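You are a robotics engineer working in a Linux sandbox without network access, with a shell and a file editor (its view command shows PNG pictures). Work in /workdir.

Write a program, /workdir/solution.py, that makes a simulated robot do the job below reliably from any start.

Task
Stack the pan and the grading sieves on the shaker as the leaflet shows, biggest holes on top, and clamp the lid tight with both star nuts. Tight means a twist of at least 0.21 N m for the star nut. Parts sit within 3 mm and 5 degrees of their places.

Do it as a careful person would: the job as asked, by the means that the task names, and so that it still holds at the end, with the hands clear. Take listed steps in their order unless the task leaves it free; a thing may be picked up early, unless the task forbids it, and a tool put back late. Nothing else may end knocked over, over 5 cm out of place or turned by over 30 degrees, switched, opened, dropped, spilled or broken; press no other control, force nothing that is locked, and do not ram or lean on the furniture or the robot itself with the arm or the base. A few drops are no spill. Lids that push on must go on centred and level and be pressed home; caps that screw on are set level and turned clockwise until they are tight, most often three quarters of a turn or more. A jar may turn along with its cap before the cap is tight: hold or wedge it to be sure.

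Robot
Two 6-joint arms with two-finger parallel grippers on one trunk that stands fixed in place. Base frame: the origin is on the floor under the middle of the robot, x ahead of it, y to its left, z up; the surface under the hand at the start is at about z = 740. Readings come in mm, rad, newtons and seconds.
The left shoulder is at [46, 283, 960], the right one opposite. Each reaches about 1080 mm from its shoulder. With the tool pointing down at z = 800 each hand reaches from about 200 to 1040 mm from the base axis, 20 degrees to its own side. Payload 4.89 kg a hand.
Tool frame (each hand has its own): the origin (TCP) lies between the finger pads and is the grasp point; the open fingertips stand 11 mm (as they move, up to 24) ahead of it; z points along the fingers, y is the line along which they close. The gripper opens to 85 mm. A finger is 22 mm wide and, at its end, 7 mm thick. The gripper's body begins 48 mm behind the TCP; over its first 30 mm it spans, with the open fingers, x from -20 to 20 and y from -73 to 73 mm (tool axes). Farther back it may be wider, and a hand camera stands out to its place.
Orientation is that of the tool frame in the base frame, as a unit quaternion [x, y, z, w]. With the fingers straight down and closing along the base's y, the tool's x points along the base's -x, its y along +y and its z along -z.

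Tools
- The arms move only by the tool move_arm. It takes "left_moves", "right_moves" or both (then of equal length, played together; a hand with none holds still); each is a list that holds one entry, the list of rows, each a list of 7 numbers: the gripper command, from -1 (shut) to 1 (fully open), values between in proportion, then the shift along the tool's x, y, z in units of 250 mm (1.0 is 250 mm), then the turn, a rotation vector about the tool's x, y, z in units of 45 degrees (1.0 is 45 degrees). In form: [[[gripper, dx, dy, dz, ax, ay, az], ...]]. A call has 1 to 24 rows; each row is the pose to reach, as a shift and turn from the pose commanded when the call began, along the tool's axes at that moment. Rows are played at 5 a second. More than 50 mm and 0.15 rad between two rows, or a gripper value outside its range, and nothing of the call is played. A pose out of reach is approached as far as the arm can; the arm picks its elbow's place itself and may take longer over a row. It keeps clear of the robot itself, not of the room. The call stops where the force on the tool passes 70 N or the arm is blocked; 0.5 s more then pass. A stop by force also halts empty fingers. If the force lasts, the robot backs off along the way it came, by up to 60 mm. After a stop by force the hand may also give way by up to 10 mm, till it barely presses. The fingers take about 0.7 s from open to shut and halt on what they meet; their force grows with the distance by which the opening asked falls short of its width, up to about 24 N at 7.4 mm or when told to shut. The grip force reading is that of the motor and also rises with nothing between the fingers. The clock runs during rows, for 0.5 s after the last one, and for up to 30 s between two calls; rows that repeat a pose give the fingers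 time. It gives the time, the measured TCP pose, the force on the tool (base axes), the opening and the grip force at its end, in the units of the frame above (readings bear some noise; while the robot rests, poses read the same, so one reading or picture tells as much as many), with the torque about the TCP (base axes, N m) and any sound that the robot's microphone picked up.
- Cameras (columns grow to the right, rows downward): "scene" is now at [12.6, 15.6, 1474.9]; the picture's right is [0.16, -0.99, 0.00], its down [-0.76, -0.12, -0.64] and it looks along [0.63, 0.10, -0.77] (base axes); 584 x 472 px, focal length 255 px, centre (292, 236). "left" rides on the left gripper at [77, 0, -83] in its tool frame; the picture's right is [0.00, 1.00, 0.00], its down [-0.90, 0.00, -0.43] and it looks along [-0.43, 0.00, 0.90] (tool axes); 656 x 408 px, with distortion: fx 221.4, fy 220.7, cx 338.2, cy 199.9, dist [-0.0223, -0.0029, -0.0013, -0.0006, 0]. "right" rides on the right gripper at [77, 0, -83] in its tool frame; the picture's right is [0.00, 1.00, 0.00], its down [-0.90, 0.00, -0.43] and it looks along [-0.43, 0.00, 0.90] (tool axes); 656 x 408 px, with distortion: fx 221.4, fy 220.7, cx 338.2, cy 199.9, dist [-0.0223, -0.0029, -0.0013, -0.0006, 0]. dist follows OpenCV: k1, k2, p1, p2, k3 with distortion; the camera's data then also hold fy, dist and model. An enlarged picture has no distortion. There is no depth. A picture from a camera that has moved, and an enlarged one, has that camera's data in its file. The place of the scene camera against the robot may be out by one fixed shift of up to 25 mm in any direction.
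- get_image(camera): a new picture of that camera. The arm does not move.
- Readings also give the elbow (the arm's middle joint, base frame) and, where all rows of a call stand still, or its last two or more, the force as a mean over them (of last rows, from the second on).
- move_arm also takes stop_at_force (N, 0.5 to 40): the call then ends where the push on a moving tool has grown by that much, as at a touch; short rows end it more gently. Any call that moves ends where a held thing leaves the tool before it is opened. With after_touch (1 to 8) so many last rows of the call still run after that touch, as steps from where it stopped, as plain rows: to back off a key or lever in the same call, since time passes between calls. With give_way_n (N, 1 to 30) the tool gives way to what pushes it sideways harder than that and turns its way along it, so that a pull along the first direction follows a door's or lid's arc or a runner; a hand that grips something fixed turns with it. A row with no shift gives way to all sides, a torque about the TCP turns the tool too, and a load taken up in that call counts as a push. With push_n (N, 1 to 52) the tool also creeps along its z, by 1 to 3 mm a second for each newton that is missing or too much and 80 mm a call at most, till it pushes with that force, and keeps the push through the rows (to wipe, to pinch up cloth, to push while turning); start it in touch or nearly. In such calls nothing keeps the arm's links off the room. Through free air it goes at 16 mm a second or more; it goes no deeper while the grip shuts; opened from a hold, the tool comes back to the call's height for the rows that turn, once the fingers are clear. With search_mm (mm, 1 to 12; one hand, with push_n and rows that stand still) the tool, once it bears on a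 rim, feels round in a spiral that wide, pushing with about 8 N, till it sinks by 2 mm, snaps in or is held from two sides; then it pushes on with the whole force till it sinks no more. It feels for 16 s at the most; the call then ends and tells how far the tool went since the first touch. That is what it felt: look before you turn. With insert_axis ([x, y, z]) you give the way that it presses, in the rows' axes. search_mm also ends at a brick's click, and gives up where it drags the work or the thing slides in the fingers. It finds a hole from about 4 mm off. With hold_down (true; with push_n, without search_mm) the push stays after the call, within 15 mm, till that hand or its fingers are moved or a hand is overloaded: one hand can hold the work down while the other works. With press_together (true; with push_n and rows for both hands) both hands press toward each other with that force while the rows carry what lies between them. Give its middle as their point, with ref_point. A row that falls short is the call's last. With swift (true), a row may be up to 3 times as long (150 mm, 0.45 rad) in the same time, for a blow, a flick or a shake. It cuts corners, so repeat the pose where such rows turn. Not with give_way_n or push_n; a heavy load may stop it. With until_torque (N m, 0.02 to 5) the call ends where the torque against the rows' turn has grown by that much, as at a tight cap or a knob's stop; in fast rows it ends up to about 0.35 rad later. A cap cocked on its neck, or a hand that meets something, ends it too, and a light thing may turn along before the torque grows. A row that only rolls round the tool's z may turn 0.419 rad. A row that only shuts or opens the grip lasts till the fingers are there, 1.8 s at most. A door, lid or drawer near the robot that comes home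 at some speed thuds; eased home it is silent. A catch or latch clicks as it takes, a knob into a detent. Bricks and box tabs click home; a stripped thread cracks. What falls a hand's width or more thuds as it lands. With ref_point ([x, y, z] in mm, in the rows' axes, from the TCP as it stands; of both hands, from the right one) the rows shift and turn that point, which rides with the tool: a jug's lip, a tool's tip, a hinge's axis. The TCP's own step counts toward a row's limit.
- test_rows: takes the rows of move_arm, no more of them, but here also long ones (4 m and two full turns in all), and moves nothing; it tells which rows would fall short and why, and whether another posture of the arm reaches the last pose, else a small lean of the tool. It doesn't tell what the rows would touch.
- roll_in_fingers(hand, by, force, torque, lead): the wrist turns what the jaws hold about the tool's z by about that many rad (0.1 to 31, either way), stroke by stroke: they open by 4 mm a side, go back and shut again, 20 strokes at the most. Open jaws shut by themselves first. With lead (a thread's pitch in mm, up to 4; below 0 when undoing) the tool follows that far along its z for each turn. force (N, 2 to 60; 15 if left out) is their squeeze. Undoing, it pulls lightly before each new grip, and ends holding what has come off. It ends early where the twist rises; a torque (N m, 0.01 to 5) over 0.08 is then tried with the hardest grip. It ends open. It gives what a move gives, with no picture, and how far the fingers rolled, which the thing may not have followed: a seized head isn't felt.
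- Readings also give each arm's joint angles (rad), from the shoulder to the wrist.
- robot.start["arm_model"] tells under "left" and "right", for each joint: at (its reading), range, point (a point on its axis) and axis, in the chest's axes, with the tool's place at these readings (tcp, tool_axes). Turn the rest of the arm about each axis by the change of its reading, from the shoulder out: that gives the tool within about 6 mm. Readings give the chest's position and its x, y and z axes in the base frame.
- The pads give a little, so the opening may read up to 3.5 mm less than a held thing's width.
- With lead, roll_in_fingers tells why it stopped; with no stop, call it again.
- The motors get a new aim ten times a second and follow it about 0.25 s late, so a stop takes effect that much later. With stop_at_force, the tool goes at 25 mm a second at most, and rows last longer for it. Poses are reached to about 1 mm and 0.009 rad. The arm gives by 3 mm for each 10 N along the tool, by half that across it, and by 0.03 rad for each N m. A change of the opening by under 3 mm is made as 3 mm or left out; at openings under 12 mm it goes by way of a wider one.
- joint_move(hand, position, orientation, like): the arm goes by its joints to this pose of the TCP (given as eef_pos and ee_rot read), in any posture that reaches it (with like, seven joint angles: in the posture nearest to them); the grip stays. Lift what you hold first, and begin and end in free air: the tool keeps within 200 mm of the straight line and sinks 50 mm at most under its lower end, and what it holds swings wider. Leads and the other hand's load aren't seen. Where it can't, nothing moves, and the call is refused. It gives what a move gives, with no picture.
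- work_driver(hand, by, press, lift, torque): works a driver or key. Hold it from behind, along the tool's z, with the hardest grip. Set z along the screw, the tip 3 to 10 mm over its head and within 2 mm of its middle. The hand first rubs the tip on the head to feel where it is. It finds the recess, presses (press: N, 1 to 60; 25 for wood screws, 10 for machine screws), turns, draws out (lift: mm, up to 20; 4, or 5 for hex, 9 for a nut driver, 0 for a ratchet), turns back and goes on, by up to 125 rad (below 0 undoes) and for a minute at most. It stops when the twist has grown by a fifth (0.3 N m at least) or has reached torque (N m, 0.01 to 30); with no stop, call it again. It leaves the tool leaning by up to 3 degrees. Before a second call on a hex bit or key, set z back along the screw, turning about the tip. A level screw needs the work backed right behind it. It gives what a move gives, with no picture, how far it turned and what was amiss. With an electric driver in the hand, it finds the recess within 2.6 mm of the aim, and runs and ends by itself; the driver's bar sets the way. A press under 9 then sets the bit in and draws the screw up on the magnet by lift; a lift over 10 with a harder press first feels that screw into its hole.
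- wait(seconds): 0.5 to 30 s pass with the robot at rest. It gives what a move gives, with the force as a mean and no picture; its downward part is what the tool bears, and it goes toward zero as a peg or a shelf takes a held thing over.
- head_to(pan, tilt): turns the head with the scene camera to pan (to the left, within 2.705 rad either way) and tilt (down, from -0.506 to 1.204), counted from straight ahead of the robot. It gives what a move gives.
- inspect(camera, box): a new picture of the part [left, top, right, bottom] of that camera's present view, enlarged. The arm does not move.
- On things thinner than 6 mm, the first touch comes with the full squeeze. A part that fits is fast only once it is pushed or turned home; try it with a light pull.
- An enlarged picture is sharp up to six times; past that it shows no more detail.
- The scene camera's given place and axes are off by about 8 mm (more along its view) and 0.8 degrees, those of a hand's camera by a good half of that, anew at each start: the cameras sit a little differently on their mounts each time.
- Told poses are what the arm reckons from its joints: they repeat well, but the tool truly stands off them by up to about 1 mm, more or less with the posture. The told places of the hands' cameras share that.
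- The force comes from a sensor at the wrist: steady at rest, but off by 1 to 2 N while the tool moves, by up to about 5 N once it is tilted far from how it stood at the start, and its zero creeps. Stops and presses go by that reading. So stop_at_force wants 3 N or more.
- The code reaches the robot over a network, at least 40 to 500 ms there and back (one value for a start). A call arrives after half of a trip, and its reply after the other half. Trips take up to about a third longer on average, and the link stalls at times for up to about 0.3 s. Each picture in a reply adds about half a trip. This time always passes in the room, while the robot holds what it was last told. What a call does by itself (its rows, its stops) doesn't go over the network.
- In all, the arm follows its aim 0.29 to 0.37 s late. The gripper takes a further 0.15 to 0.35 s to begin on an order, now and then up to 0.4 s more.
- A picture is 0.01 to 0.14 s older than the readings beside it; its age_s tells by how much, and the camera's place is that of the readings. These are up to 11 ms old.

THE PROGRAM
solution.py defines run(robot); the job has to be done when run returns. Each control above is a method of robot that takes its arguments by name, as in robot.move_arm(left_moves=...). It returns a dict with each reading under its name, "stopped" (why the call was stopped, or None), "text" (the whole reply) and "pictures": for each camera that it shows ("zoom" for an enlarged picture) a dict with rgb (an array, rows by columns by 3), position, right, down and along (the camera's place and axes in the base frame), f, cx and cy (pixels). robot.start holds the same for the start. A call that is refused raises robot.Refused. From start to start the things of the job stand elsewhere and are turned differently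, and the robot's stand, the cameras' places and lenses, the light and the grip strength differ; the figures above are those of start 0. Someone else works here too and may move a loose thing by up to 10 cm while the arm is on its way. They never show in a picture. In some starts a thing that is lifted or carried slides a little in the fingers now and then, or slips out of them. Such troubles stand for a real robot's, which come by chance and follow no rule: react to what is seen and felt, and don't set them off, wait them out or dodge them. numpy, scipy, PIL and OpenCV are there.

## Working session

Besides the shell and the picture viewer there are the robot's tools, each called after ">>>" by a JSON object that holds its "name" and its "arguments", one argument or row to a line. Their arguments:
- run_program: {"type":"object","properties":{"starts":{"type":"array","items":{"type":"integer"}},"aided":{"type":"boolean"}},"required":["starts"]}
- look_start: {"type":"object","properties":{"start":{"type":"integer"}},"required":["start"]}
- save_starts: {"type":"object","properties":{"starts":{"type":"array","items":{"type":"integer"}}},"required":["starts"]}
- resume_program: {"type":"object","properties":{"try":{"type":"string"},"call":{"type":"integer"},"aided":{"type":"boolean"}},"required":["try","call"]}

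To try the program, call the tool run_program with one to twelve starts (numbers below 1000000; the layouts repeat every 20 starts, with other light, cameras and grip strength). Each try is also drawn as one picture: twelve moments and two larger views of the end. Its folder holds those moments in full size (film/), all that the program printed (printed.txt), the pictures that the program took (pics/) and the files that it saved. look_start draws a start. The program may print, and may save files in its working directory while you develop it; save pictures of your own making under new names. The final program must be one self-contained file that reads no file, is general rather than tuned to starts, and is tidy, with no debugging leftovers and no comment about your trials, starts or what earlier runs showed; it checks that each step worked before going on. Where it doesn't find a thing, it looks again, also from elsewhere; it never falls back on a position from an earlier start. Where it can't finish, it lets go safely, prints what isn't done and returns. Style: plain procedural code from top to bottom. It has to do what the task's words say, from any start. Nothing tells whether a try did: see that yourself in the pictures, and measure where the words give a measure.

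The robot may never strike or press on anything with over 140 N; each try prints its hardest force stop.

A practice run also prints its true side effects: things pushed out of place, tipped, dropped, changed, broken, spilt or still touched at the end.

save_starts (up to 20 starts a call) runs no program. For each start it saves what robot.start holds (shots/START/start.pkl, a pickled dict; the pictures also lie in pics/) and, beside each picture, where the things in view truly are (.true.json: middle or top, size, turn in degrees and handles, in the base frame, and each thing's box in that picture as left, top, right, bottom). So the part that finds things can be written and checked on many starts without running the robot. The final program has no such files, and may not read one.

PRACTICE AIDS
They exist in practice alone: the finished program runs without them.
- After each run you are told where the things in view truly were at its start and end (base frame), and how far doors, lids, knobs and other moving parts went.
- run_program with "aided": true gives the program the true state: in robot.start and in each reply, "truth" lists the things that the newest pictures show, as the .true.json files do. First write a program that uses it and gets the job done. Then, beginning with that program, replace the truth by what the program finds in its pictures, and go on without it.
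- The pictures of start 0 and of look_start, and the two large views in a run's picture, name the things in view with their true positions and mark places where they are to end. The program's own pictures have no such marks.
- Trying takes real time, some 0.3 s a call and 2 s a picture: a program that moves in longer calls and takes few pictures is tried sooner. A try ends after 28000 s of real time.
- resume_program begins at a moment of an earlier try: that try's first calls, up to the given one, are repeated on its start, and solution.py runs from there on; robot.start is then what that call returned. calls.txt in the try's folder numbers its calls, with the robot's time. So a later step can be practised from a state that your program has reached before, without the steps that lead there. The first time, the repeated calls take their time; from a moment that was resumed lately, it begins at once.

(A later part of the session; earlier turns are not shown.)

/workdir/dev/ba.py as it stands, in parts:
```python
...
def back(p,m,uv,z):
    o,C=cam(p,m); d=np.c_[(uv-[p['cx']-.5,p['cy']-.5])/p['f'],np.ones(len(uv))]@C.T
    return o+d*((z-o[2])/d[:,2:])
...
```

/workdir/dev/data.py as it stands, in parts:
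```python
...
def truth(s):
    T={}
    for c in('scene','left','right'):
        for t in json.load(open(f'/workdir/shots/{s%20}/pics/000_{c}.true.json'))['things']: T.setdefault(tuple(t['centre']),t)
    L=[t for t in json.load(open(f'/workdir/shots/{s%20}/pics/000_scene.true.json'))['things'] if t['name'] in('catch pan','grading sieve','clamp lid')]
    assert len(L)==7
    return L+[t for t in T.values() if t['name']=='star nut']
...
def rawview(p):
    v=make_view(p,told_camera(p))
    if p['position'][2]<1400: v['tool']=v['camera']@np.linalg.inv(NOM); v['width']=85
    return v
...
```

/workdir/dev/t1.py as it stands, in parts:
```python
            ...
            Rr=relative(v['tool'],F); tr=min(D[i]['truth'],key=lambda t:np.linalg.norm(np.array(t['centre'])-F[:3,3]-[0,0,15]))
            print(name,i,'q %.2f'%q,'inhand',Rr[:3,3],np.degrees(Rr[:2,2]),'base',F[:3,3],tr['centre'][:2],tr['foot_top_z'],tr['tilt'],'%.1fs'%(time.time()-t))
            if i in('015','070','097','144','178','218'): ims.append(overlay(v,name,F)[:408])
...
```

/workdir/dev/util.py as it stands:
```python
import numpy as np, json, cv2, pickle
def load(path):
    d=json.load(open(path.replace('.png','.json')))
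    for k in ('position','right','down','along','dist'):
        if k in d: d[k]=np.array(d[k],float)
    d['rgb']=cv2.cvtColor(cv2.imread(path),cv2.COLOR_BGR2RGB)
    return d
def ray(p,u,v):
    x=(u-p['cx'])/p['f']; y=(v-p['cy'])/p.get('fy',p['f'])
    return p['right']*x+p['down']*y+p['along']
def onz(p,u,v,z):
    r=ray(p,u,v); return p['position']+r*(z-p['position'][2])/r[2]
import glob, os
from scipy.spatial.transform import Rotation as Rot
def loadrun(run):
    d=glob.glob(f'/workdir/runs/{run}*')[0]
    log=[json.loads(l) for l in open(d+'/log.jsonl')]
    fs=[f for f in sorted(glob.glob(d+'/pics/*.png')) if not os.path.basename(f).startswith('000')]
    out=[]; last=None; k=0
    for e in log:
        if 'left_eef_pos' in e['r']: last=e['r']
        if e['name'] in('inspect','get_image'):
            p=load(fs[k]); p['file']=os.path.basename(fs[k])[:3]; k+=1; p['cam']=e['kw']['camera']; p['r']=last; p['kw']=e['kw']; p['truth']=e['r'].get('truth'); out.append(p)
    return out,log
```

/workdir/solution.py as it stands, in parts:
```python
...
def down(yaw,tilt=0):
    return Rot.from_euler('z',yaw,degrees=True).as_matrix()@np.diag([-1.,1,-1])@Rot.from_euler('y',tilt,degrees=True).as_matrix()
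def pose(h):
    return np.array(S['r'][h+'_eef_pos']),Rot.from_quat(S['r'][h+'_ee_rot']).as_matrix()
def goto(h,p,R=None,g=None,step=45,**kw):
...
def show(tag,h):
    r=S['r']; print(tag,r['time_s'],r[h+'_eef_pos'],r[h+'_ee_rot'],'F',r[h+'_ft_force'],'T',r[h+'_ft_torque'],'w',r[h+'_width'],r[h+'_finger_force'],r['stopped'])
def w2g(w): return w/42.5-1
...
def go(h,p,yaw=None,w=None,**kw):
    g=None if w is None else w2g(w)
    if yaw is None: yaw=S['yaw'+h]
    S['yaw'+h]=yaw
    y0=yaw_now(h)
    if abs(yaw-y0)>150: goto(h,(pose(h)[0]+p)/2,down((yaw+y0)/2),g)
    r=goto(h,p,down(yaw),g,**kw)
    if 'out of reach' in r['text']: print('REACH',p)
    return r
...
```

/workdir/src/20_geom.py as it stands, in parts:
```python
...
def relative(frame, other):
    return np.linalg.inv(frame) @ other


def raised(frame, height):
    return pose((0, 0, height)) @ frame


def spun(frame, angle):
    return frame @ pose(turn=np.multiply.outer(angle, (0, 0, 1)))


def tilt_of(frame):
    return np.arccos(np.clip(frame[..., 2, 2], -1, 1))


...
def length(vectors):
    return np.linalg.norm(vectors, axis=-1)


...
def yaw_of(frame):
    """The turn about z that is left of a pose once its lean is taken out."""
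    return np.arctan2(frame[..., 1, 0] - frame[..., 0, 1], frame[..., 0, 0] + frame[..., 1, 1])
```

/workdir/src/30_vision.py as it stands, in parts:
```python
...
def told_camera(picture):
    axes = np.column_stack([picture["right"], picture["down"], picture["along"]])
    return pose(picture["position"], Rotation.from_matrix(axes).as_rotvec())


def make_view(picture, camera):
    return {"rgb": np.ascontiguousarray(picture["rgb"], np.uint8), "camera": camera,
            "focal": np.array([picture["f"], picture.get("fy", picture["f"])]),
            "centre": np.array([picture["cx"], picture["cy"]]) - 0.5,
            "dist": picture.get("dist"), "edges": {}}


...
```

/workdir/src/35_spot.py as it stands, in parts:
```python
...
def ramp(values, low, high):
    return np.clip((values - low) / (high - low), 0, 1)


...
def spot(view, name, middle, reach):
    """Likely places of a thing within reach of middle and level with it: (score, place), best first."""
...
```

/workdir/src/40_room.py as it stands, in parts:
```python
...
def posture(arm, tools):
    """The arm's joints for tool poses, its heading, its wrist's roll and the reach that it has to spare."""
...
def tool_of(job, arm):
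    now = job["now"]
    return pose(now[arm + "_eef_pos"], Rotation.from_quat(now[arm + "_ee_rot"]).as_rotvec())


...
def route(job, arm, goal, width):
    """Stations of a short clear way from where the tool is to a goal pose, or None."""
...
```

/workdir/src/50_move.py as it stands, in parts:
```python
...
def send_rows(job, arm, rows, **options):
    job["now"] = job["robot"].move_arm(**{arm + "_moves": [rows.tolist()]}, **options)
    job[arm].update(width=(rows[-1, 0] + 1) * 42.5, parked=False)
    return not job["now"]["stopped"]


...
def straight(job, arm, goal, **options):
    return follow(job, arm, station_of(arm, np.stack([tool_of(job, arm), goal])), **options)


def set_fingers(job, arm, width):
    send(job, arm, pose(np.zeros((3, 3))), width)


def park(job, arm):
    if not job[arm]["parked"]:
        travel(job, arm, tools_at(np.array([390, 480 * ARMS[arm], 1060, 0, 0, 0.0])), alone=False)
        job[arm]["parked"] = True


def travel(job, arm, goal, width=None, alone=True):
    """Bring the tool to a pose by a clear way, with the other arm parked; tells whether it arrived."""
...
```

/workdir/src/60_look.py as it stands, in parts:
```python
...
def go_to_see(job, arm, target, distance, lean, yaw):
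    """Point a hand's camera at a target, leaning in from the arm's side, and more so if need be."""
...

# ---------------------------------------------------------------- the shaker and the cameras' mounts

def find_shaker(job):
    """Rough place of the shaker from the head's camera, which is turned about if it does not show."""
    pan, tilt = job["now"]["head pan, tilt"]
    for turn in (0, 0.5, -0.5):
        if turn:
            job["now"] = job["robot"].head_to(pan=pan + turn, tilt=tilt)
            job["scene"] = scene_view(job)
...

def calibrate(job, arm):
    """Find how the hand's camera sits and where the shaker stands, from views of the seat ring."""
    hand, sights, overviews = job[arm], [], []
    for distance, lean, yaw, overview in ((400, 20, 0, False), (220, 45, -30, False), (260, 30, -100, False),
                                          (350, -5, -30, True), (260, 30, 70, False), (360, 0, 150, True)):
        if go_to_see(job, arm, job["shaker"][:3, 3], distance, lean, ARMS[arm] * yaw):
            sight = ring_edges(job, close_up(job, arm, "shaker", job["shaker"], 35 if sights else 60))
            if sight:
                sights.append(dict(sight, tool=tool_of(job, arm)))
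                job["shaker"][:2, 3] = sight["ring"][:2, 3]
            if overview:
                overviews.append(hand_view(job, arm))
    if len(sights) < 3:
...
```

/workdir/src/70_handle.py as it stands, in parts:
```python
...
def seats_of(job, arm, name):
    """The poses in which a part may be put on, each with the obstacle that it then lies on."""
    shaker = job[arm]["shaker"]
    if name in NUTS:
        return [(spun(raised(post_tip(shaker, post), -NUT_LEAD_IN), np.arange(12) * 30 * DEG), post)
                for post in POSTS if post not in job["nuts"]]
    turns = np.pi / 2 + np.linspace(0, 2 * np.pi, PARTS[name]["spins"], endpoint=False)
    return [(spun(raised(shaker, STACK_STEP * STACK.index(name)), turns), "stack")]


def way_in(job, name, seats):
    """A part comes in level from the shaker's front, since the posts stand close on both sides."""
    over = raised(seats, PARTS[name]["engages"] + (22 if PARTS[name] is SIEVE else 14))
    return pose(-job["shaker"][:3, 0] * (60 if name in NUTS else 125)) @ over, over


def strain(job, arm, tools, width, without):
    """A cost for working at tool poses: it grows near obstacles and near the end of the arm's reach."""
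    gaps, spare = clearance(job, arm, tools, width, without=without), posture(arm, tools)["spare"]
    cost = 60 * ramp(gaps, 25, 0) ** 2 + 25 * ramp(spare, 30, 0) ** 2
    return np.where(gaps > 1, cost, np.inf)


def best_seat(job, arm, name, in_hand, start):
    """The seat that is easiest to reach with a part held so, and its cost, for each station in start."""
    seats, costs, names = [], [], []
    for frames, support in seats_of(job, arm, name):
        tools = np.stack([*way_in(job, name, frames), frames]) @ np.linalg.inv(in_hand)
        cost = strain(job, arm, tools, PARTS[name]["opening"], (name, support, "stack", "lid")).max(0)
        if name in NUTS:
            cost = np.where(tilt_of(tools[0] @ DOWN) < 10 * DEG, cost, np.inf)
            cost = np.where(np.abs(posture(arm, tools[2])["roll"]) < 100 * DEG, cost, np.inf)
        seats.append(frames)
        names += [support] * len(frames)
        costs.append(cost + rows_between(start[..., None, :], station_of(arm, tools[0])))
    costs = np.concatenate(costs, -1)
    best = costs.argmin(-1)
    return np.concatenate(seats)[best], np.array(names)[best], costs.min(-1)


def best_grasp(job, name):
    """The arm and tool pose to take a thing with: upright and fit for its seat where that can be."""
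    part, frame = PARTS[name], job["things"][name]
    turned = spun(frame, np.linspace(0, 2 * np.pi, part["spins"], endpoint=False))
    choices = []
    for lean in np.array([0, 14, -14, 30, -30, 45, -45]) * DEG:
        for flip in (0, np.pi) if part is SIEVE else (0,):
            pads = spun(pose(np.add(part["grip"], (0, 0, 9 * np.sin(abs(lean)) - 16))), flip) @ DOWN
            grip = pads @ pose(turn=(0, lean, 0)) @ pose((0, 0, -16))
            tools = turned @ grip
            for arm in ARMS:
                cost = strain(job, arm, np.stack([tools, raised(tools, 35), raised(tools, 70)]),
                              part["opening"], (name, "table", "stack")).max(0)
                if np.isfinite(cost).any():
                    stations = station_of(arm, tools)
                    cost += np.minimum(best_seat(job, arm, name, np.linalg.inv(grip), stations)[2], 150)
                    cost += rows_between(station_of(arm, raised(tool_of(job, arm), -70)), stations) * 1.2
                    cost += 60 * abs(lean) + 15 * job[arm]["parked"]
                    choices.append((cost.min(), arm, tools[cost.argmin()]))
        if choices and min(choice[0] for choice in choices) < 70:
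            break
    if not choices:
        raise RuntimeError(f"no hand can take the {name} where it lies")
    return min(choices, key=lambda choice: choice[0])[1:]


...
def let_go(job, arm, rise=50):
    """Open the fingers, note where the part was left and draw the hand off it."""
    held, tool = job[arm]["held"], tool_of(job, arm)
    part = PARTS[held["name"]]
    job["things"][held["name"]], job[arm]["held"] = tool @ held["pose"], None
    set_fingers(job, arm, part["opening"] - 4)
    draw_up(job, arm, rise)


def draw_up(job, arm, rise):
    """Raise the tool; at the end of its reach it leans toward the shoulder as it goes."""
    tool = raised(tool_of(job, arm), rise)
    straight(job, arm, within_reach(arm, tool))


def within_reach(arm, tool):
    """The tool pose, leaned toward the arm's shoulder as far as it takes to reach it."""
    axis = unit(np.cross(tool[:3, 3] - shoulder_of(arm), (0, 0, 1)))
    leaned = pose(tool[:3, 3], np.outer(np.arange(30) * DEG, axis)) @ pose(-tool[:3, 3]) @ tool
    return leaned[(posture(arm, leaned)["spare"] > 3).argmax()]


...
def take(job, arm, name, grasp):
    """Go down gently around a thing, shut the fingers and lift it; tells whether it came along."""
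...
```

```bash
    return frame @ np.linalg.inv(job[arm]["held"]["pose"])


def height_over(job, arm, frame):
    return (tool_of(job, arm) @ job[arm]["held"]["pose"])[2, 3] - frame[2, 3]


def set_aside(job, arm):
    """Put the held part down on a free spot among the parts' first places that both hands reach."""
    held, first = job[arm]["held"], job["first places"]
    part = PARTS[held["name"]]
    spots = (first[:, None] + np.linspace(0, 0.5, 4)[:, None, None, None] * (first - first[:, None])).reshape(-1, 3)
    spots[:, 2] = job[arm]["shaker"][2, 3] - DECK_HEIGHT
    room = block_gaps(job, spots, ("table",)) - max(block[0] + block[2] for block in part["blocks"])
    far = np.max([length((spots - shoulder_of(side))[:, :2]) for side in ARMS], 0)
    merit = (np.minimum(room, 70) - 0.5 * np.maximum(far - 780, 0) - 0.03 * length(spots - tool_of(job, arm)[:3, 3])
             - 0.2 * np.maximum(spots[:, 0] - job["shaker"][0, 3] + 120, 0))
    for index in [index for index in np.argsort(-merit) if room[index] > 15][:40]:
        tools = tool_for(job, arm, spun(pose(spots[index]), np.arange(24) * 15 * DEG))
        cost = strain(job, arm, np.stack([tools, raised(tools, 70)]), part["opening"], ("table",)).max(0)
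        cost += rows_between(station_of(arm, tool_of(job, arm)), station_of(arm, tools))
        if np.isfinite(cost.min()):
            frame = tools[cost.argmin()] @ held["pose"]
            if travel(job, arm, tool_for(job, arm, raised(frame, 70))):
                check_hold(job, arm)
                if straight(job, arm, tool_for(job, arm, raised(frame, 15))):
                    straight(job, arm, tool_for(job, arm, raised(frame, -2)), step=3, stop_at_force=4)
                let_go(job, arm, 70)
                return
        if not holds(job, arm):
            return
    raise RuntimeError(f"there is no free spot for the {held['name']}")


def aim_at_post(job, arm, seat):
    """A nut's seat, moved to where the camera now sees the post's tip."""
    tip = raised(seat, NUT_LEAD_IN)
    found, quality = fit_thing(close_up(job, arm, "post", tip, 16), "post", tip, (0.8, 0.8, 0, 0, 0, 0))
    return raised(found, -NUT_LEAD_IN) if quality > 0.6 and length((found - tip)[:3, 3]) < 2.5 else seat


def lower_in(job, arm, name, seat):
    """Lower the held part into its seat, feeling for it if it catches; tells whether it went home."""
    over = way_in(job, name, seat)[1]
    for _ in range(3):
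        if not (straight(job, arm, tool_for(job, arm, over), step=30) and check_hold(job, arm)):
            return False
        if not straight(job, arm, tool_for(job, arm, raised(seat, PARTS[name]["engages"] + 4))):
            return False
        straight(job, arm, tool_for(job, arm, raised(seat, -1.5)), step=2.2, stop_at_force=4)
        if holds(job, arm) and height_over(job, arm, seat) > 2:
            down = relative(tool_of(job, arm), seat)[:3, 2] * -1
            send(job, arm, pose(np.zeros((4, 3))), 0, push_n=5, search_mm=3, insert_axis=down.tolist())
        if not holds(job, arm):
            return False
        if height_over(job, arm, seat) <= 2:
            return True
        straight(job, arm, raised(tool_of(job, arm), -height_over(job, arm, over)), step=10)
    return False


def sits_right(job, arm, name, seat):
    """Look at a part that was let go in its seat."""
    guess = job["things"][name]
    frame, quality = fit_thing(close_up(job, arm, name, guess), name, guess, (1.5, 1.5, 2.5, 0.04, 0.04, 0.04))
    job["things"][name] = frame
    off = relative(seat, frame)
    return quality > 0.4 and length(off[:2, 3]) < 2.5 and abs(off[2, 3]) < 2.5 and tilt_of(off) < 2.5 * DEG


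def find_fallen(job, arm):
    """After a slip: open the fingers and look for the part under the hand."""
    name = job[arm]["held"]["name"]
    let_go(job, arm, 60)
    job["things"][name] = pose(table_under(job, job["things"][name][:3, 3]))
    if not locate(job, arm, name):
        del job["things"][name]


def put_on(job, name):
    """Bring a part to its seat and let it go there; gives the arm that did it and what it sits on."""
    for _ in range(7):
        arm = pick(job, name)
        if arm is None:
            continue
        seat, support, cost = best_seat(job, arm, name, job[arm]["held"]["pose"], station_of(arm, tool_of(job, arm)))
        if (np.isfinite(cost) and holds(job, arm)
                and travel(job, arm, tool_for(job, arm, way_in(job, name, seat)[0])) and check_hold(job, arm)):
            if name in NUTS:
                seat = aim_at_post(job, arm, seat)
            if lower_in(job, arm, name, seat):
                if name in NUTS:
                    return arm, support
                let_go(job, arm, 45)
                if sits_right(job, arm, name, seat):
                    return arm, support
                continue
        if holds(job, arm):
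            set_aside(job, arm)
        if job[arm]["held"]:
            find_fallen(job, arm)
    raise RuntimeError(f"the {name} does not go into its place")
EOF
cat > src/90_run.py <<'EOF'


# ---------------------------------------------------------------- the job

def new_job(robot):
    scene = robot.start["pictures"]["scene"]
    job = {"robot": robot, "now": robot.start, "scene": make_view(scene, told_camera(scene)),
           "scene shift": np.zeros(3), "things": {}, "mistakes": [], "done": [], "nuts": {}}
    for arm in ARMS:
        picture = robot.start["pictures"][arm]
        job[arm] = {"lens": make_view(picture, None), "mount": relative(tool_of(job, arm), told_camera(picture)),
                    "bias": np.zeros(3), "correction": pose(), "width": 85.0, "held": None, "parked": True}
    return job


def run(robot):
    job = new_job(robot)
    survey(job)
    for name in STACK:
        put_on(job, name)
        job["done"].append(name)
        if name != "lid":
            del job["things"][name]
EOF
python3 - <<'EOF'
import json,glob
for run in ('005','006','007','008','009'):
    d=glob.glob(f'/workdir/runs/{run}*')[0]
    s=set()
    for l in open(d+'/log.jsonl'):
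        e=json.loads(l)
        if e['r'].get('stopped'): s.add(e['r']['stopped'][:200])
    print(run,list(s)[:5])
EOF
grep -v '^$' runs/009*/printed.txt | cut -c1-170 | sed -n '1,60p'
```

```text
005 ["stopped in row 2 (left hand): the force on the tool changed by as much as was asked; the commanded pose now lies on the row's line, as far along as the tool got", 'stopped in row 5 (right hand): the held thing left the tool; the commanded pose is now the measured one']
006 ["stopped in row 2 (left hand): the force on the tool changed by as much as was asked; the commanded pose now lies on the row's line, as far along as the tool got", 'the twist at the wrist rose to the torque asked for', "stopped in row 10 (left hand): the force on the tool changed by as much as was asked; the commanded pose now lies on the row's line, as far along as the tool got", "stopped in row 10 (right hand): the force on the tool changed by as much as was asked; the commanded pose now lies on the row's line, as far along as the tool got", "stopped in row 7 (left hand): the force on the tool changed by as much as was asked; the commanded pose now lies on the row's line, as far along as the tool got"]
007 ["stopped in row 7 (right hand): the force on the tool changed by as much as was asked; the commanded pose now lies on the row's line, as far along as the tool got", "stopped in row 12 (right hand): the force on the tool changed by as much as was asked; the commanded pose now lies on the row's line, as far along as the tool got", "stopped in row 8 (left hand): the force on the tool changed by as much as was asked; the commanded pose now lies on the row's line, as far along as the tool got", "stopped in row 8 (right hand): the force on the tool changed by as much as was asked; the commanded pose now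 lies on the row's line, as far along as the tool got", "stopped in row 4 (right hand): the force on the tool changed by as much as was asked; the commanded pose now lies on the row's line, as far along as the tool got"]
008 ['stopped in row 4 (left hand): the torque grew by the amount asked; the commanded pose is now the measured one', 'stopped in row 3 (right hand): the torque grew by the amount asked; the commanded pose is now the measured one']
009 []
turn 5.24 473.8 995.9 -2.176 [1.6, -3.6, 0.2] 0.03 31.2 
turn -5.24 478.9 995.7 3.058 [0.4, -0.1, 0.2] 0.0 42.4 
turn 0.26 482.2 995.9 2.8 [-2.9, -0.1, 0.4] 0.02 31.2 
turn 0.26 483.6 995.8 2.539 [-2.4, -2.9, 1.1] 0.02 31.2 
turn 0.26 485.0 995.7 2.278 [-2.5, -0.1, 0.8] 0.03 31.2 
turn 0.26 486.4 995.7 2.021 [1.4, 0.2, 0.3] 0.0 31.2 
turn 0.26 487.8 995.6 1.758 [1.6, 0.1, 0.2] -0.02 31.2 
turn 0.26 489.2 995.6 1.497 [0.8, 0.3, 0.4] 0.0 31.2 
turn 0.26 490.6 995.4 1.243 [1.1, 0.0, -0.3] 0.01 31.2 
turn 0.26 492.1 995.4 0.984 [0.5, -0.1, 0.6] 0.03 31.2 
turn 0.26 493.5 995.3 0.723 [0.9, -0.6, 1.1] 0.02 31.2 
turn 0.26 494.9 995.3 0.464 [1.1, -3.3, 0.0] 0.04 31.2 
turn 0.26 496.3 995.2 0.206 [1.3, -2.9, 2.3] 0.02 31.2 
turn 0.26 497.8 995.1 -0.059 [0.7, -3.3, 1.7] 0.02 31.2 
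turn 0.26 499.2 995.2 -0.314 [1.5, -3.2, 2.1] 0.02 31.2 
turn 0.26 500.6 995.1 -0.578 [1.4, -3.3, 1.9] 0.02 31.2 
turn 0.26 502.0 995.1 -0.841 [1.6, -3.0, 1.9] 0.03 31.2 
turn 0.26 503.4 995.0 -1.098 [0.8, -3.7, 2.4] 0.03 31.2 
turn 0.26 504.9 995.0 -1.363 [1.0, -3.0, 2.1] 0.04 31.2 
turn 0.26 506.3 994.9 -1.623 [1.0, -3.1, 2.7] 0.03 31.2 
turn 0.26 507.7 994.8 -1.88 [-2.1, -2.7, 2.5] 0.04 31.2 
turn 0.26 509.1 994.6 -2.138 [-1.2, -3.4, 2.7] 0.06 31.2 
turn -5.24 514.7 993.8 3.063 [0.3, 0.3, 0.6] 0.0 41.9 
turn 0.26 517.9 994.2 2.803 [-1.5, -3.1, 2.6] 0.11 31.2 
["left joints allow a turn about the tool's z of: [5.76, -0.175]"]
[(973.0, -90.0, 1, [952.0, 995.0]), (981.0, 179.0, 0, [971.0, 991.0]), (979.0, -39.0, 0, [969.0, 990.0])]
[(973.0, -90.0, 1, [952.0, 995.0]), (981.0, 179.0, 0, [971.0, 991.0]), (979.0, -39.0, 0, [969.0, 990.0])]
turn 5.24 541.8 995.9 2.536 [0.7, -2.6, 0.7] 0.22 30.4 
turn -5.24 547.0 996.1 -2.695 [-0.5, 0.4, 0.3] 0.01 42.4 
turn 0.26 550.3 996.3 -2.438 [0.8, -3.4, 0.2] 0.15 30.4 
turn 0.26 551.7 996.3 -2.182 [-0.8, -3.9, 1.5] 0.2 30.4 
turn 0.26 553.1 996.2 -1.918 [2.1, 0.8, 0.1] 0.31 30.4 
turn 0.26 555.4 996.1 -1.66 [1.0, 0.8, 1.4] 0.22 30.4 
turn 0.26 556.8 996.0 -1.407 [-0.9, 1.1, 3.7] 0.44 30.7 
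["right joints allow a turn about the tool's z of: [4.363, -1.571]"]
[(973.0, -90.0, 0, [952.0, 993.0]), (980.0, 170.0, 0, [969.0, 990.0]), (980.0, -39.0, 0, [969.0, 990.0])]
[(973.0, -90.0, 0, [952.0, 993.0]), (980.0, 170.0, 0, [969.0, 990.0]), (980.0, -39.0, 0, [969.0, 990.0])]
turn 0.26 574.3 996.0 2.391 [-1.4, -2.3, 3.5] 0.25 31.7 
turn 0.26 575.8 995.9 2.131 [-1.5, -3.1, 2.4] 0.34 30.4 
turn 0.26 577.2 995.5 1.871 [-2.8, -2.0, 0.4] 0.26 31.7 
turn 0.26 578.6 995.3 1.613 [-3.8, -2.2, 3.3] 0.3 30.4 
turn 0.26 580.0 995.2 1.349 [-2.5, -0.7, 1.6] 0.27 31.7 
turn 0.26 581.4 995.2 1.091 [2.3, 0.6, 1.2] 0.22 30.4 
turn 0.26 582.8 995.1 0.827 [-1.5, 0.9, 2.2] 0.21 31.7 
turn 0.26 584.2 995.1 0.571 [0.5, -0.4, 1.1] 0.3 30.4 
turn 0.26 585.6 995.0 0.305 [-0.7, -0.5, 1.5] 0.3 31.7 
turn 0.26 587.1 994.7 0.045 [1.9, -3.5, 0.7] 0.29 30.4 
turn 0.26 588.5 994.6 -0.213 [0.4, -2.9, 1.7] 0.3 31.7 
turn 0.26 589.9 994.5 -0.471 [0.0, -2.2, 0.8] 0.22 30.7 
turn 0.26 591.4 994.5 -0.733 [-1.7, -3.1, 1.3] 0.28 31.7 
turn 0.26 592.8 994.4 -0.991 [-3.9, -3.7, 2.2] 0.22 30.7 
turn 0.26 594.2 994.3 -1.253 [-1.5, -3.1, 1.0] 0.27 31.2 
turn 0.26 595.6 994.3 -1.513 [-1.1, -1.6, 0.9] 0.27 30.7 
turn 0.26 597.0 994.1 -1.77 [-3.9, 0.1, 3.1] 0.29 31.2 
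turn 0.26 598.4 994.2 -2.035 [2.2, -0.5, 0.8] 0.11 30.7 
turn 0.26 599.8 994.0 -2.293 [0.5, -1.0, 1.2] 0.23 31.2 
turn 0.26 601.3 994.0 -2.555 [1.1, -1.0, 0.9] 0.08 30.7 
turn -5.24 606.6 993.3 2.677 [0.2, 0.1, 0.7] -0.01 41.6 
turn 0.26 609.8 993.5 2.424 [-0.1, -4.7, 0.0] 0.3 31.2 
turn 0.26 611.2 993.5 2.161 [-3.1, -2.5, 2.3] 0.02 30.7 
```

```bash
cd /workdir; cat > src/80_nuts.py <<'EOF'


# ---------------------------------------------------------------- the star nuts

STROKE = 300 * DEG


def roll_rows(angle, width, lead=0.0, rest=0):
    """Rows that roll the tool about its z, clockwise from above, advancing by lead for each turn."""
    angles = np.linspace(0, angle, int(abs(angle) / ROW_ROLL) + 2)[1:]
    rows = np.zeros((len(angles), 7))
    rows[:, 0], rows[:, 3], rows[:, 6] = width / 42.5 - 1, angles / (2 * np.pi) * lead / 250, angles / (45 * DEG)
    return np.vstack([rows] + rest * [rows[-1]])


def roll_of(job, arm):
    return posture(arm, tool_of(job, arm))["roll"]


def nut_grip(job, arm, name):
    """The upright tool pose around a nut on its post, with the wrist rolled as it is now."""
    return spun(pose(job["things"][name][:3, 3] + NUT["grip"]), yaw_of(tool_of(job, arm) @ DOWN)) @ DOWN


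def regrip(job, arm, name):
    """Open, wind the wrist back and shut on the nut again; gives the torque read with open fingers."""
    set_fingers(job, arm, NUT["opening"])
    send_rows(job, arm, roll_rows(-STROKE / 2 - roll_of(job, arm), NUT["opening"], rest=1))
    if length((nut_grip(job, arm, name) - tool_of(job, arm))[:3, 3]) > 0.9:
        straight(job, arm, nut_grip(job, arm, name))
    zero = job["now"][arm + "_ft_torque"][2]
    set_fingers(job, arm, 0)
    if not NUT["widths"][0] < job["now"][arm + "_width"] < NUT["widths"][1]:
        raise RuntimeError(f"the {name} is not on its post")
    return zero


def turn_nut(job, arm, name, angle, **options):
    """Turn the gripped nut down its thread; tells whether it went all the way."""
    before = roll_of(job, arm)
    whole = send_rows(job, arm, roll_rows(angle, 0, THREAD_PITCH, rest=2), **options)
    job["things"][name] = raised(job["things"][name], (before - roll_of(job, arm)) / (2 * np.pi) * THREAD_PITCH)
    return whole


def start_thread(job, arm, name):
    """Turn the nut under a light push until a light pull no longer lifts it."""
    seat = job["things"][name]
    for _ in range(4):
        job["things"][name] = seat
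        regrip(job, arm, name)
        turn_nut(job, arm, name, STROKE, push_n=3)
        tool = tool_of(job, arm)
        lifts = straight(job, arm, raised(tool, 4.5), step=1, stop_at_force=8)
        straight(job, arm, tool, step=3)
        if not lifts:
            return
    raise RuntimeError(f"the {name}'s thread does not take")


def run_down(job, arm, name, lowest):
    """Spin the nut down until it is snug or its underside is at the height lowest; tells if it is snug."""
    while job["things"][name][2, 3] > lowest + 0.1:
        regrip(job, arm, name)
        angle = min(STROKE, (job["things"][name][2, 3] - lowest) / THREAD_PITCH * 2 * np.pi)
        if not turn_nut(job, arm, name, angle, until_torque=SNUG):
            return True
    return False


def tighten(job, arm, name):
    """Turn the nut on in small steps, reading the twist at rest; gives the highest twist that it held."""
    place, twists = job["things"][name], [0.0]
    for _ in range(4):
        zero = regrip(job, arm, name)
        turn_nut(job, arm, name, 0.2)
        while roll_of(job, arm) < STROKE / 2 - 0.1:
            twists.append(job["now"][arm + "_ft_torque"][2] - zero)
            if max(twists) >= TIGHTEN_TO or sum(twist > TIGHT for twist in twists) > 9:
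                job["things"][name] = place
                return max(twists)
            if max(twists[-3:]) > 0.7 * SNUG:
                turn_nut(job, arm, name, 0.11)
            else:
                turn_nut(job, arm, name, STROKE / 2 - roll_of(job, arm), until_torque=SNUG)
        job["things"][name] = place
    return max(twists)


def leave_nut(job, arm):
    set_fingers(job, arm, NUT["opening"])
    draw_up(job, arm, 45)


def go_to_nut(job, arm, name):
    """Put the open fingers around a nut on its post, with the wrist wound back."""
    grip = nut_grip(job, arm, name)
    grip = spun(grip, -STROKE / 2 - posture(arm, grip)["roll"])
    if not (travel(job, arm, within_reach(arm, raised(grip, 45)), NUT["opening"])
            and straight(job, arm, within_reach(arm, raised(grip, 22)))
            and straight(job, arm, grip, step=5, stop_at_force=8)):
        raise RuntimeError(f"the hand cannot get to the {name} on its post")


def clamp(job):
    """Screw both nuts down. The first stops just short of the lid, as one nut alone would tip it."""
    arms = {}
    for name in NUTS:
        arm, post = put_on(job, name)
        arms[name] = arm
        job["done"] += [name, post]
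        start_thread(job, arm, name)
        bar = job[arm]["shaker"][2, 3] + STACK_STEP * STACK.index("lid") + BAR_TOP
        if name == NUTS[0]:
            run_down(job, arm, name, bar + 1.0)
        else:
            run_down(job, arm, name, bar - 0.3)
            job["twists"][name] = tighten(job, arm, name)
        leave_nut(job, arm)
    for name in NUTS:
        go_to_nut(job, arms[name], name)
        job["twists"][name] = tighten(job, arms[name], name)
        leave_nut(job, arms[name])
EOF
cat > src/90_run.py <<'EOF'


# ---------------------------------------------------------------- the job

def new_job(robot):
    scene = robot.start["pictures"]["scene"]
    job = {"robot": robot, "now": robot.start, "scene": make_view(scene, told_camera(scene)),
           "scene shift": np.zeros(3), "things": {}, "mistakes": [], "done": [], "twists": {}}
    for arm in ARMS:
        picture = robot.start["pictures"][arm]
        job[arm] = {"lens": make_view(picture, None), "mount": relative(tool_of(job, arm), told_camera(picture)),
                    "bias": np.zeros(3), "correction": pose(), "width": 85.0, "held": None, "parked": False}
    return job


def stand_clear(job):
    """Put down what is still held, open the fingers and take both hands away."""
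    for arm in ARMS:
        if job[arm]["held"]:
            set_aside(job, arm)
        if job[arm]["width"] < 1:
            set_fingers(job, arm, NUT["opening"])
            draw_up(job, arm, 45)
        park(job, arm)


def run(robot):
    job = new_job(robot)
    try:
        survey(job)
        for name in STACK:
            put_on(job, name)
            job["done"].append(name)
            if name != "lid":
                del job["things"][name]
        clamp(job)
    except (RuntimeError, robot.Refused) as trouble:
        print("Stopped:", trouble)
    try:
        if "shaker" in job:
            stand_clear(job)
    except (RuntimeError, robot.Refused) as trouble:
        print("The hands are not clear:", trouble)
    for name in PARTS:
        twist = job["twists"].get(name, 0)
        if name not in job["done"]:
            print(f"Not done: the {name} is not in its place.")
        elif name in NUTS:
            print(f"The {name} holds {twist:.2f} N m." if twist >= TIGHT else f"Not done: the {name} is not tight.")
EOF
python3 - <<'EOF'
p='/workdir/src/70_handle.py'; s=open(p).read()
s=s.replace('if post not in job["nuts"]]','if post not in job["done"]]')
s=s.replace('''                if name in NUTS:
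                    return arm, support
''','''                if name in NUTS:
                    job["things"][name], job[arm]["held"] = seat, None
                    set_fingers(job, arm, NUT["opening"])
                    straight(job, arm, nut_grip(job, arm, name))
                    return arm, support
''')
open(p,'w').write(s)
EOF
cat > dev/trace.py <<'EOF'


# ======== development tracing
import json as _json, time as _time
np.set_printoptions(suppress=True, linewidth=220, precision=1)
_T = {"job": None, "depth": 0, "n": 0, "truth": [], "f": None}
def _out(*a):
    t = _T["job"]["now"]["time_s"] if _T["job"] else 0
    _T["f"].write("%6.1f #%d %s%s\n" % (t, _T["n"], " " * _T["depth"], " ".join(str(x) for x in a))); _T["f"].flush()
def _s(x):
    if isinstance(x, np.ndarray) and x.shape == (4, 4):
        u = x if x[2, 2] > 0 else x @ DOWN
        return "<%s y%.1f t%.1f>" % (x[:3, 3], yaw_of(u) / DEG, tilt_of(u) / DEG)
    if isinstance(x, dict): return ""
    if isinstance(x, (tuple, list)): return "(" + " ".join(_s(y) for y in x[:9]) + ")"
    if isinstance(x, (float, np.floating)): return "%.2f" % x
    return str(x).replace("\n", "")[:260]
class _Log:
    def __init__(s, robot):
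        s.r = robot; s.start = robot.start; s.Refused = robot.Refused; s.f = open('log.jsonl', 'w'); s.put('start', {}, robot.start)
    def put(s, name, kw, r):
        d = {k: v for k, v in r.items() if k != 'pictures'}
        s.f.write(_json.dumps(dict(n=_T["n"], name=name, kw=kw, r=d), default=lambda o: o.tolist() if hasattr(o, 'tolist') else str(o)) + '\n'); s.f.flush()
    def __getattr__(s, name):
        def call(**kw):
            r = getattr(s.r, name)(**kw); _T["n"] += 1; s.put(name, kw, r)
            if r.get("pictures"): _T["truth"] = r.get("truth") or []
            if r.get("stopped"): _out("! stopped", r["stopped"][:90])
            if "out of reach" in r["text"] or "search_mm" in kw: _out("! text", [l for l in r["text"].split("\n") if not l.startswith(('left_', 'right_', 'chest', 'head', 'time'))])
            return r
        return call
def _near(frame):
    if not _T["truth"]: return ""
    t = min(_T["truth"], key=lambda t: np.linalg.norm(np.array(t['centre']) - frame[:3, 3] - [0, 0, 15]))
    return "TRUE %s %s y%s t%s" % (t['centre'][:2], t['foot_top_z'], t['yaw'], t['tilt'])
def _wrap(name, enter=False):
    f = globals()[name]
    def g(*a, **k):
        if enter: _out(">", name, _s(a)); _T["depth"] += 1
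        t = _time.process_time()
        try: r = f(*a, **k)
        finally: _T["depth"] -= enter
        more = ""
        if name == "new_job": _T["job"] = r
        job = _T["job"]
        if name == "fit_thing":
            more = _near(r[0]) if a[1] not in ("shaker", "post") else _s(a[2])
            import pickle; v = {k2: x for k2, x in a[0].items() if k2 not in ("edges", "colours", "rgb")}
            with open("fits.pkl", "ab") as fh: pickle.dump((_T["n"], v, a[1:], r), fh)
            a = a[1:2]
        if name == "calibrate":
            h = job[a[1]]; more = "bias %s corr %s %s shaker %s" % (h["bias"], h["correction"][:3, 3], Rotation.from_matrix(h["correction"][:3, :3]).as_rotvec() * 1000, _s(h["shaker"]))
        if name == "survey": more = {k2: _s(v[:2, 3]) for k2, v in job["things"].items()}
        if name == "check_hold" and job[a[1]]["held"]: more = _s(job[a[1]]["held"]["pose"])
        if name in ("turn_nut", "take", "set_fingers"): n = job["now"]; more = "z %s F %s T %s w %s %s" % (n[a[1] + "_eef_pos"][2], n[a[1] + "_ft_force"], n[a[1] + "_ft_torque"][2], n[a[1] + "_width"], n[a[1] + "_finger_force"])
        if name == "assign": more = [(n_, round(float(max(s[0] for s in a[1] if s[1] == n_)), 2)) for n_ in {s[1] for s in a[1]}]; a = ()
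        _out(name, _s(a), "->", _s(r), more, "cpu %.1f" % (_time.process_time() - t) if _time.process_time() - t > 1 else "")
        return r
    globals()[name] = g
for _n in ("survey", "put_on", "search", "set_aside", "find_fallen", "start_thread", "run_down", "tighten", "calibrate"): _wrap(_n, True)
for _n in ("new_job", "fit_thing", "best_grasp", "travel", "locate", "take", "check_hold", "height_over", "sits_right", "turn_nut", "assign"): _wrap(_n)
_run = run
def run(robot):
    _T["f"] = open("trace.txt", "w"); t = _time.time()
    _run(_Log(robot)); print("real %.0f s, cpu %.0f s" % (_time.time() - t, _time.process_time()))
EOF
cat > build.sh <<'EOF'
#!/bin/sh
cd /workdir; if [ "$1" = final ]; then cat src/*.py > solution.py; else cat src/*.py dev/trace.py "$@" > solution.py; fi; python3 -m py_compile solution.py && wc -l solution.py
EOF
chmod +x build.sh; ./build.sh
cat > dev/mock.py <<'EOF'
"""Planning only: the arm teleports, the truth stands in for the pictures."""
from data import *
import data; G=data.__dict__
SH={}
class Rb:
    Refused=KeyError
    def __init__(s,st): s.start=st; s.now=dict(st); s.t=0; s.bad=[]
    def move_arm(s,**kw):
        arm='left' if 'left_moves' in kw else 'right'; rows=np.array(kw[arm+'_moves'][0]); assert len(rows)<=24
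        d=np.diff(np.vstack([np.zeros(7),rows]),axis=0); assert length(d[:,1:4]).max()*250<=50
        R=Rot.from_rotvec(np.vstack([np.zeros(3),rows[:,4:]])*45*DEG); m=(R[:-1].inv()*R[1:]).magnitude().max()
        assert m<=(.419 if not rows[:,4:6].any() else .15),m
        T=tool_of({'now':s.now},arm)@pose(rows[:,1:4]*250,rows[:,4:]*45*DEG)
        if posture(arm,T)['spare'].min()<-2: s.bad.append(('reach',arm,T[-1,:3,3],posture(arm,T)['spare'].min()))
        w=(rows[-1,0]+1)*42.5
        if w<1: w=3.5 if PARTS[s.cur] is SIEVE else 30
        s.t+=len(rows)*.2+.8
        s.now=dict(s.now,**{arm+'_eef_pos':T[-1,:3,3],arm+'_ee_rot':Rot.from_matrix(T[-1,:3,:3]).as_quat(),arm+'_width':w,'stopped':'x' if kw.get('stop_at_force')==8 and rows[-1,3]<0 else None})
        return s.now
def trial(s,shift=(0,0,0),verbose=False):
    st=pickle.load(open(f'/workdir/shots/{s}/start.pkl','rb')); rb=Rb(st); T=truth(s); ev=[]
    sh=np.mean([spot(rawview(st['pictures'][c]),'shaker',(720,40,740),200)[0][1] for c in('scene',)],0)
    k=[x[0] for c in('left','right') for x in [spot(rawview(st['pictures'][c]),'shaker',sh,60)] if x]
    sh=np.round((max(k,key=lambda x:x[0])[1] if k else sh)/10)*10+shift
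    def survey(job):
        job['shaker']=pose(sh+(0,0,44)); job['back']=sh[0]+185
        for a in ARMS: job[a]['shaker']=job['shaker']; park(job,a)
        for a in ARMS: ev.append(sum(go_to_see(job,a,job['shaker'][:3,3],d,l,ARMS[a]*y) for d,l,y,_ in G['RING_VIEWS']))
        job['things']={n:pose(np.add((*t['centre'][:2],740),shift),(0,0,t['yaw']*DEG)) for n,t in zip(STACK+NUTS,T)}
        job['first places']=np.array([f[:3,3] for f in job['things'].values()]); ev.append(int(rb.t))
    def tk(job,arm,name,grasp):
        rb.cur=name; ev.append('%s:%s%s'%(name[:3],arm[0].upper(),'/%d'%round(tilt_of(grasp@DOWN)/DEG) if tilt_of(grasp@DOWN)>.05 else '')); return take(job,arm,name,grasp)
    def sa(job,arm):
        n=job[arm]['held']['name']; set_aside(job,arm); ev.append('aside%s'%(job['things'][n][:2,3]-sh[:2]).round())
    def rt(job,arm,goal,width):
        r=route(job,arm,goal,width)
        if r is None: ev.append('NOROUTE%s'%goal[:3,3].round())
        if verbose: print(arm,job[arm]['held'] and job[arm]['held']['name'],None if r is None else (r*[1,1,1,57,57,57]).round().astype(int).tolist())
        return r
    def se(job,name): raise RuntimeError('search '+name)
    G.update(survey=survey,locate=lambda *a:True,check_hold=lambda *a:True,sits_right=lambda *a:True,aim_at_post=lambda j,a,s:s,tighten=lambda *a:.33,take=tk,set_aside=sa,route=rt,search=se,print=lambda *a:ev.append(a) if 'holds' not in a[0] and 'Not done' not in a[0] else 0)
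    t=time.time(); run(rb); print(s,sh[:2],'%ds cpu %ds'%(rb.t,time.time()-t),*ev,rb.bad[:3])
if __name__=='__main__':
    for s in (map(int,sys.argv[1:]) if sys.argv[1:] else range(20)): trial(s,verbose=len(sys.argv)==2)
EOF
python3 - <<'EOF'
p='/workdir/src/60_look.py'; s=open(p).read()
s=s.replace('''    for distance, lean, yaw, overview in ((400, 20, 0, False), (220, 45, -30, False), (260, 30, -100, False),
                                          (350, -5, -30, True), (260, 30, 70, False), (360, 0, 150, True)):''','''    for distance, lean, yaw, overview in RING_VIEWS:''')
s=s.replace('''the cameras' mounts

''','''the cameras' mounts
# Views of the seat ring: distance, lean and yaw in degrees, and whether to picture the table too.

RING_VIEWS = ((400, 20, 0, False), (220, 45, -30, False), (260, 30, -100, False),
              (350, -5, -30, True), (260, 30, 70, False), (360, 0, 150, True))


''')
open(p,'w').write(s)
EOF
cd dev; python3 mock.py 0
```

```text
1315 solution.py
left None [[507, 239, 1175, 0, 0, 0], [390, 480, 1060, 0, 0, 0]]
right None [[587, -303, 1164, 0, 0, 0], [390, -480, 1060, 0, 0, 0]]
left None [[390, 480, 1060, 0, 0, 0], [575, 141, 1073, -9, -18, -28]]
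left None [[575, 141, 1073, -9, -18, -28], [597, 110, 898, -21, -39, -58]]
left None [[597, 110, 898, -21, -39, -58], [579, 111, 930, -14, -26, -128]]
left None [[579, 111, 930, -14, -26, -128], [693, 73, 1042, 2, 4, -58]]
left None [[693, 73, 1042, 2, 4, -58], [596, 98, 1007, -3, -6, -25], [612, 148, 937, -14, -26, 41]]
left None [[612, 148, 937, -14, -26, 41], [668, 94, 1054, 0, 0, 121]]
left None [[668, 94, 1054, 0, 0, 121], [390, 480, 1060, 0, 0, 0]]
right None [[390, -480, 1060, 0, 0, 0], [563, 3, 1060, 17, -20, 40]]
right None [[563, 3, 1060, 17, -20, 40], [602, 57, 897, 29, -34, 70]]
right None [[602, 57, 897, 29, -34, 70], [584, 50, 929, 19, -23, 139]]
right None [[584, 50, 929, 19, -23, 139], [667, 95, 1044, 1, -1, 70]]
right None [[667, 95, 1044, 1, -1, 70], [576, 65, 1002, 9, -11, 36], [603, 4, 919, 27, -32, -30]]
right None [[603, 4, 919, 27, -32, -30], [578, 57, 1008, 9, -11, -83], [670, 84, 1053, 0, 0, -110]]
right None [[670, 84, 1053, 0, 0, -110], [657, -16, 1026, -9, 8, -99], [564, -255, 845, 0, 0, -54]]
right pan [[564, -255, 845, 0, 0, -54], [593, 77, 847, 0, 0, -104]]
right None [[718, 77, 862, 0, 0, -104], [789, 72, 881, 0, 0, -30], [825, 69, 845, 0, 0, 8]]
right blue sieve [[825, 69, 845, 0, 0, 8], [716, 72, 1055, 0, 0, -20], [536, 75, 1065, 0, 0, -47], [497, 77, 875, 0, 0, -75]]
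right None [[622, 77, 890, 0, 0, -75], [546, -15, 890, 0, 0, -83], [613, -60, 845, 0, 0, -87]]
right green sieve [[613, -60, 845, 0, 0, -87], [536, -15, 864, 0, 0, -93], [593, 77, 903, 0, 0, -104]]
right None [[718, 77, 918, 0, 0, -104], [648, 77, 948, 0, 0, -104], [351, 344, 847, 8, 11, -37]]
right yellow sieve [[351, 344, 847, 8, 11, -37], [495, 86, 933, 14, 0, -90]]
right None [[620, 86, 948, 14, 0, -90], [574, -5, 1024, 9, 0, -102], [693, -187, 845, 0, 0, -128]]
right red sieve [[693, -187, 845, 0, 0, -128], [492, -11, 921, 0, 0, -93], [497, 77, 959, 0, 0, -75]]
right None [[622, 77, 974, 0, 0, -75], [552, 77, 974, 0, 0, -75], [549, 204, 845, 0, 0, -60]]
right black sieve [[549, 204, 845, 0, 0, -60], [580, 125, 987, 0, 0, -45]]
right None [[705, 125, 1002, 0, 0, -45], [540, -85, 1028, 3, -2, -51], [390, -480, 1060, 0, 0, 0]]
left None [[390, 480, 1060, 0, 0, 0], [723, 331, 845, 0, 0, -17]]
left lid [[723, 331, 845, 0, 0, -17], [560, 298, 970, 5, -3, -53], [545, 90, 1025, 0, 0, -90]]
left None [[670, 90, 1030, 0, 0, -90], [390, 480, 1060, 0, 0, 0]]
right None [[390, -480, 1060, 0, 0, 0], [809, -45, 837, 0, 0, 51]]
right first nut [[809, -45, 837, 0, 0, 51], [689, -75, 1029, -3, -2, 45], [610, 20, 1026, 0, 0, 60]]
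right None [[670, 20, 1042, 0, 0, -40], [790, -62, 1041, 3, 0, -30], [827, 9, 837, 0, 0, -37]]
right second nut [[827, 9, 837, 0, 0, -37], [827, 9, 947, 0, 0, -37], [682, 110, 1073, 0, 0, -52], [610, 160, 1026, 0, 0, -60]]
right None [[670, 160, 1041, 0, 0, -105], [670, 20, 1042, 0, 0, 175]]
right None [[670, 20, 1042, 0, 0, 175], [670, 160, 1041, 0, 0, 183]]
right None [[670, 160, 1041, 0, 0, 183], [390, -480, 1060, 0, 0, 0]]
0 [670.  90.] 458s cpu 1s 6 6 50 pan:R blu:R gre:R yel:R/14 red:R bla:R lid:L fir:R sec:R []
```

```bash
cd /workdir; wc -l src/*; python3 - <<'EOF'
p='/workdir/src/70_handle.py'; s=open(p).read()
s=s.replace("tools = np.stack([*way_in(job, name, frames), frames]) @ np.linalg.inv(in_hand)","tools = np.stack([*np.linspace(*way_in(job, name, frames), 8), frames]) @ np.linalg.inv(in_hand)")
s=s.replace('np.abs(posture(arm, tools[2])["roll"]) < 100 * DEG, cost, np.inf)','np.abs(posture(arm, tools[-1])["roll"]) < 155 * DEG, cost, np.inf)')
s=s.replace("60 * ramp(gaps, 25, 0) ** 2 + 25 * ramp(spare, 30, 0) ** 2","60 * ramp(gaps, 30, 0) ** 2 + 30 * ramp(spare, 50, 0) ** 2")
s=s.replace('60 * abs(lean) + 15 * job[arm]["parked"]','(25 + 40 * abs(lean)) * (lean != 0) + 12 * job[arm]["parked"]')
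open(p,'w').write(s)
EOF
cd dev; python3 mock.py
```

```text
   53 src/10_head.py
   55 src/20_geom.py
  198 src/30_vision.py
   70 src/35_spot.py
  155 src/40_room.py
   52 src/50_move.py
  239 src/60_look.py
  260 src/70_handle.py
  123 src/80_nuts.py
   49 src/90_run.py
 1254 total
0 [670.  90.] 456s cpu 2s 6 6 50 pan:R blu:R gre:R yel:R/14 red:R bla:R lid:L fir:R sec:R []
1 [720. 130.] 486s cpu 1s 6 6 50 pan:R blu:R/45 gre:R yel:L red:L/45 bla:L lid:L fir:L sec:R/30 aside[-141. -146.] sec:R []
2 [760.  30.] 456s cpu 1s 6 6 49 pan:R blu:L gre:L/30 yel:L red:R bla:R lid:L fir:L sec:L []
3 [830.  40.] 442s cpu 2s 6 6 49 pan:R blu:R/30 gre:R yel:R/45 red:R bla:R lid:L fir:R sec:R aside[-199. -125.] sec:R aside[-199. -125.] sec:R aside[-199. -125.] sec:R aside[-199. -125.] sec:R aside[-199. -125.] sec:R aside[-199. -125.] sec:R aside[-199. -125.] ('Stopped:', RuntimeError('the second nut does not go into its place')) []
4 [660.  90.] 316s cpu 1s 6 6 50 pan:R blu:R/30 gre:R yel:R red:R bla:R lid:L fir:L ('Stopped:', RuntimeError('no hand can take the second nut where it lies')) []
5 [670.  40.] 450s cpu 2s 6 6 50 pan:R blu:R gre:R yel:R red:R bla:R lid:R/45 fir:R sec:R []
6 [660. -70.] 453s cpu 1s 6 6 50 pan:R blu:R gre:R yel:R red:R bla:R lid:L fir:R sec:R []
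7 [670.  50.] 469s cpu 2s 6 6 50 pan:R blu:R/45 gre:R yel:R/14 red:R bla:R lid:R fir:R/30 aside[-154.   35.] fir:R sec:R []
8 [670.  90.] 317s cpu 1s 6 6 50 pan:R blu:R gre:R yel:R/30 red:R bla:R lid:L fir:L ('Stopped:', RuntimeError('no hand can take the second nut where it lies')) []
9 [760. 140.] 444s cpu 2s 6 6 50 pan:R blu:R/45 gre:R yel:R/30 red:R bla:R lid:L fir:R sec:R aside[-134. -228.] sec:R aside[-134. -228.] sec:R aside[-134. -228.] sec:R aside[-134. -228.] sec:R aside[-134. -228.] sec:R aside[-134. -228.] sec:R aside[-134. -228.] ('Stopped:', RuntimeError('the second nut does not go into its place')) []
10 [760.  90.] 451s cpu 1s 6 6 50 pan:R blu:R gre:R yel:R red:R bla:R lid:L fir:L sec:L []
11 [720.  90.] 312s cpu 1s 6 6 50 pan:R blu:R gre:R yel:R red:R bla:R/45 lid:L fir:L ('Stopped:', RuntimeError('search second nut')) []
12 [670.  50.] 447s cpu 2s 6 6 50 pan:R blu:R gre:R yel:R red:R bla:R lid:R/45 fir:R sec:R []
13 [780.   0.] 216s cpu 1s 6 6 49 pan:R blu:R/30 gre:R yel:R red:R bla:R lid:L ('Stopped:', RuntimeError('no hand can take the first nut where it lies')) []
14 [770.  90.] 491s cpu 1s 6 6 50 pan:R blu:L gre:L yel:L red:R/14 bla:R lid:L fir:L/30 aside[-175.   25.] fir:L sec:R []
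15 [670.   0.] 189s cpu 1s 6 6 50 pan:R blu:R gre:R yel:R/30 red:R bla:R NOROUTE[732. 240. 847.] ('Stopped:', RuntimeError('search lid')) []
16 [610. -60.] 447s cpu 1s 6 6 49 pan:R blu:R gre:R yel:R red:R bla:R lid:R/45 fir:R sec:R []
17 [620.  40.] 465s cpu 1s 6 6 50 pan:R blu:R/30 gre:R yel:R red:R bla:R lid:L fir:L sec:R []
18 [720. 100.] 472s cpu 1s 6 6 50 pan:R blu:R/45 gre:R yel:R/45 red:R bla:R lid:L fir:R sec:L []
19 [620.  40.] 452s cpu 2s 6 6 50 pan:R blu:R/45 gre:R yel:R/30 red:R bla:R lid:L fir:L sec:L []
```

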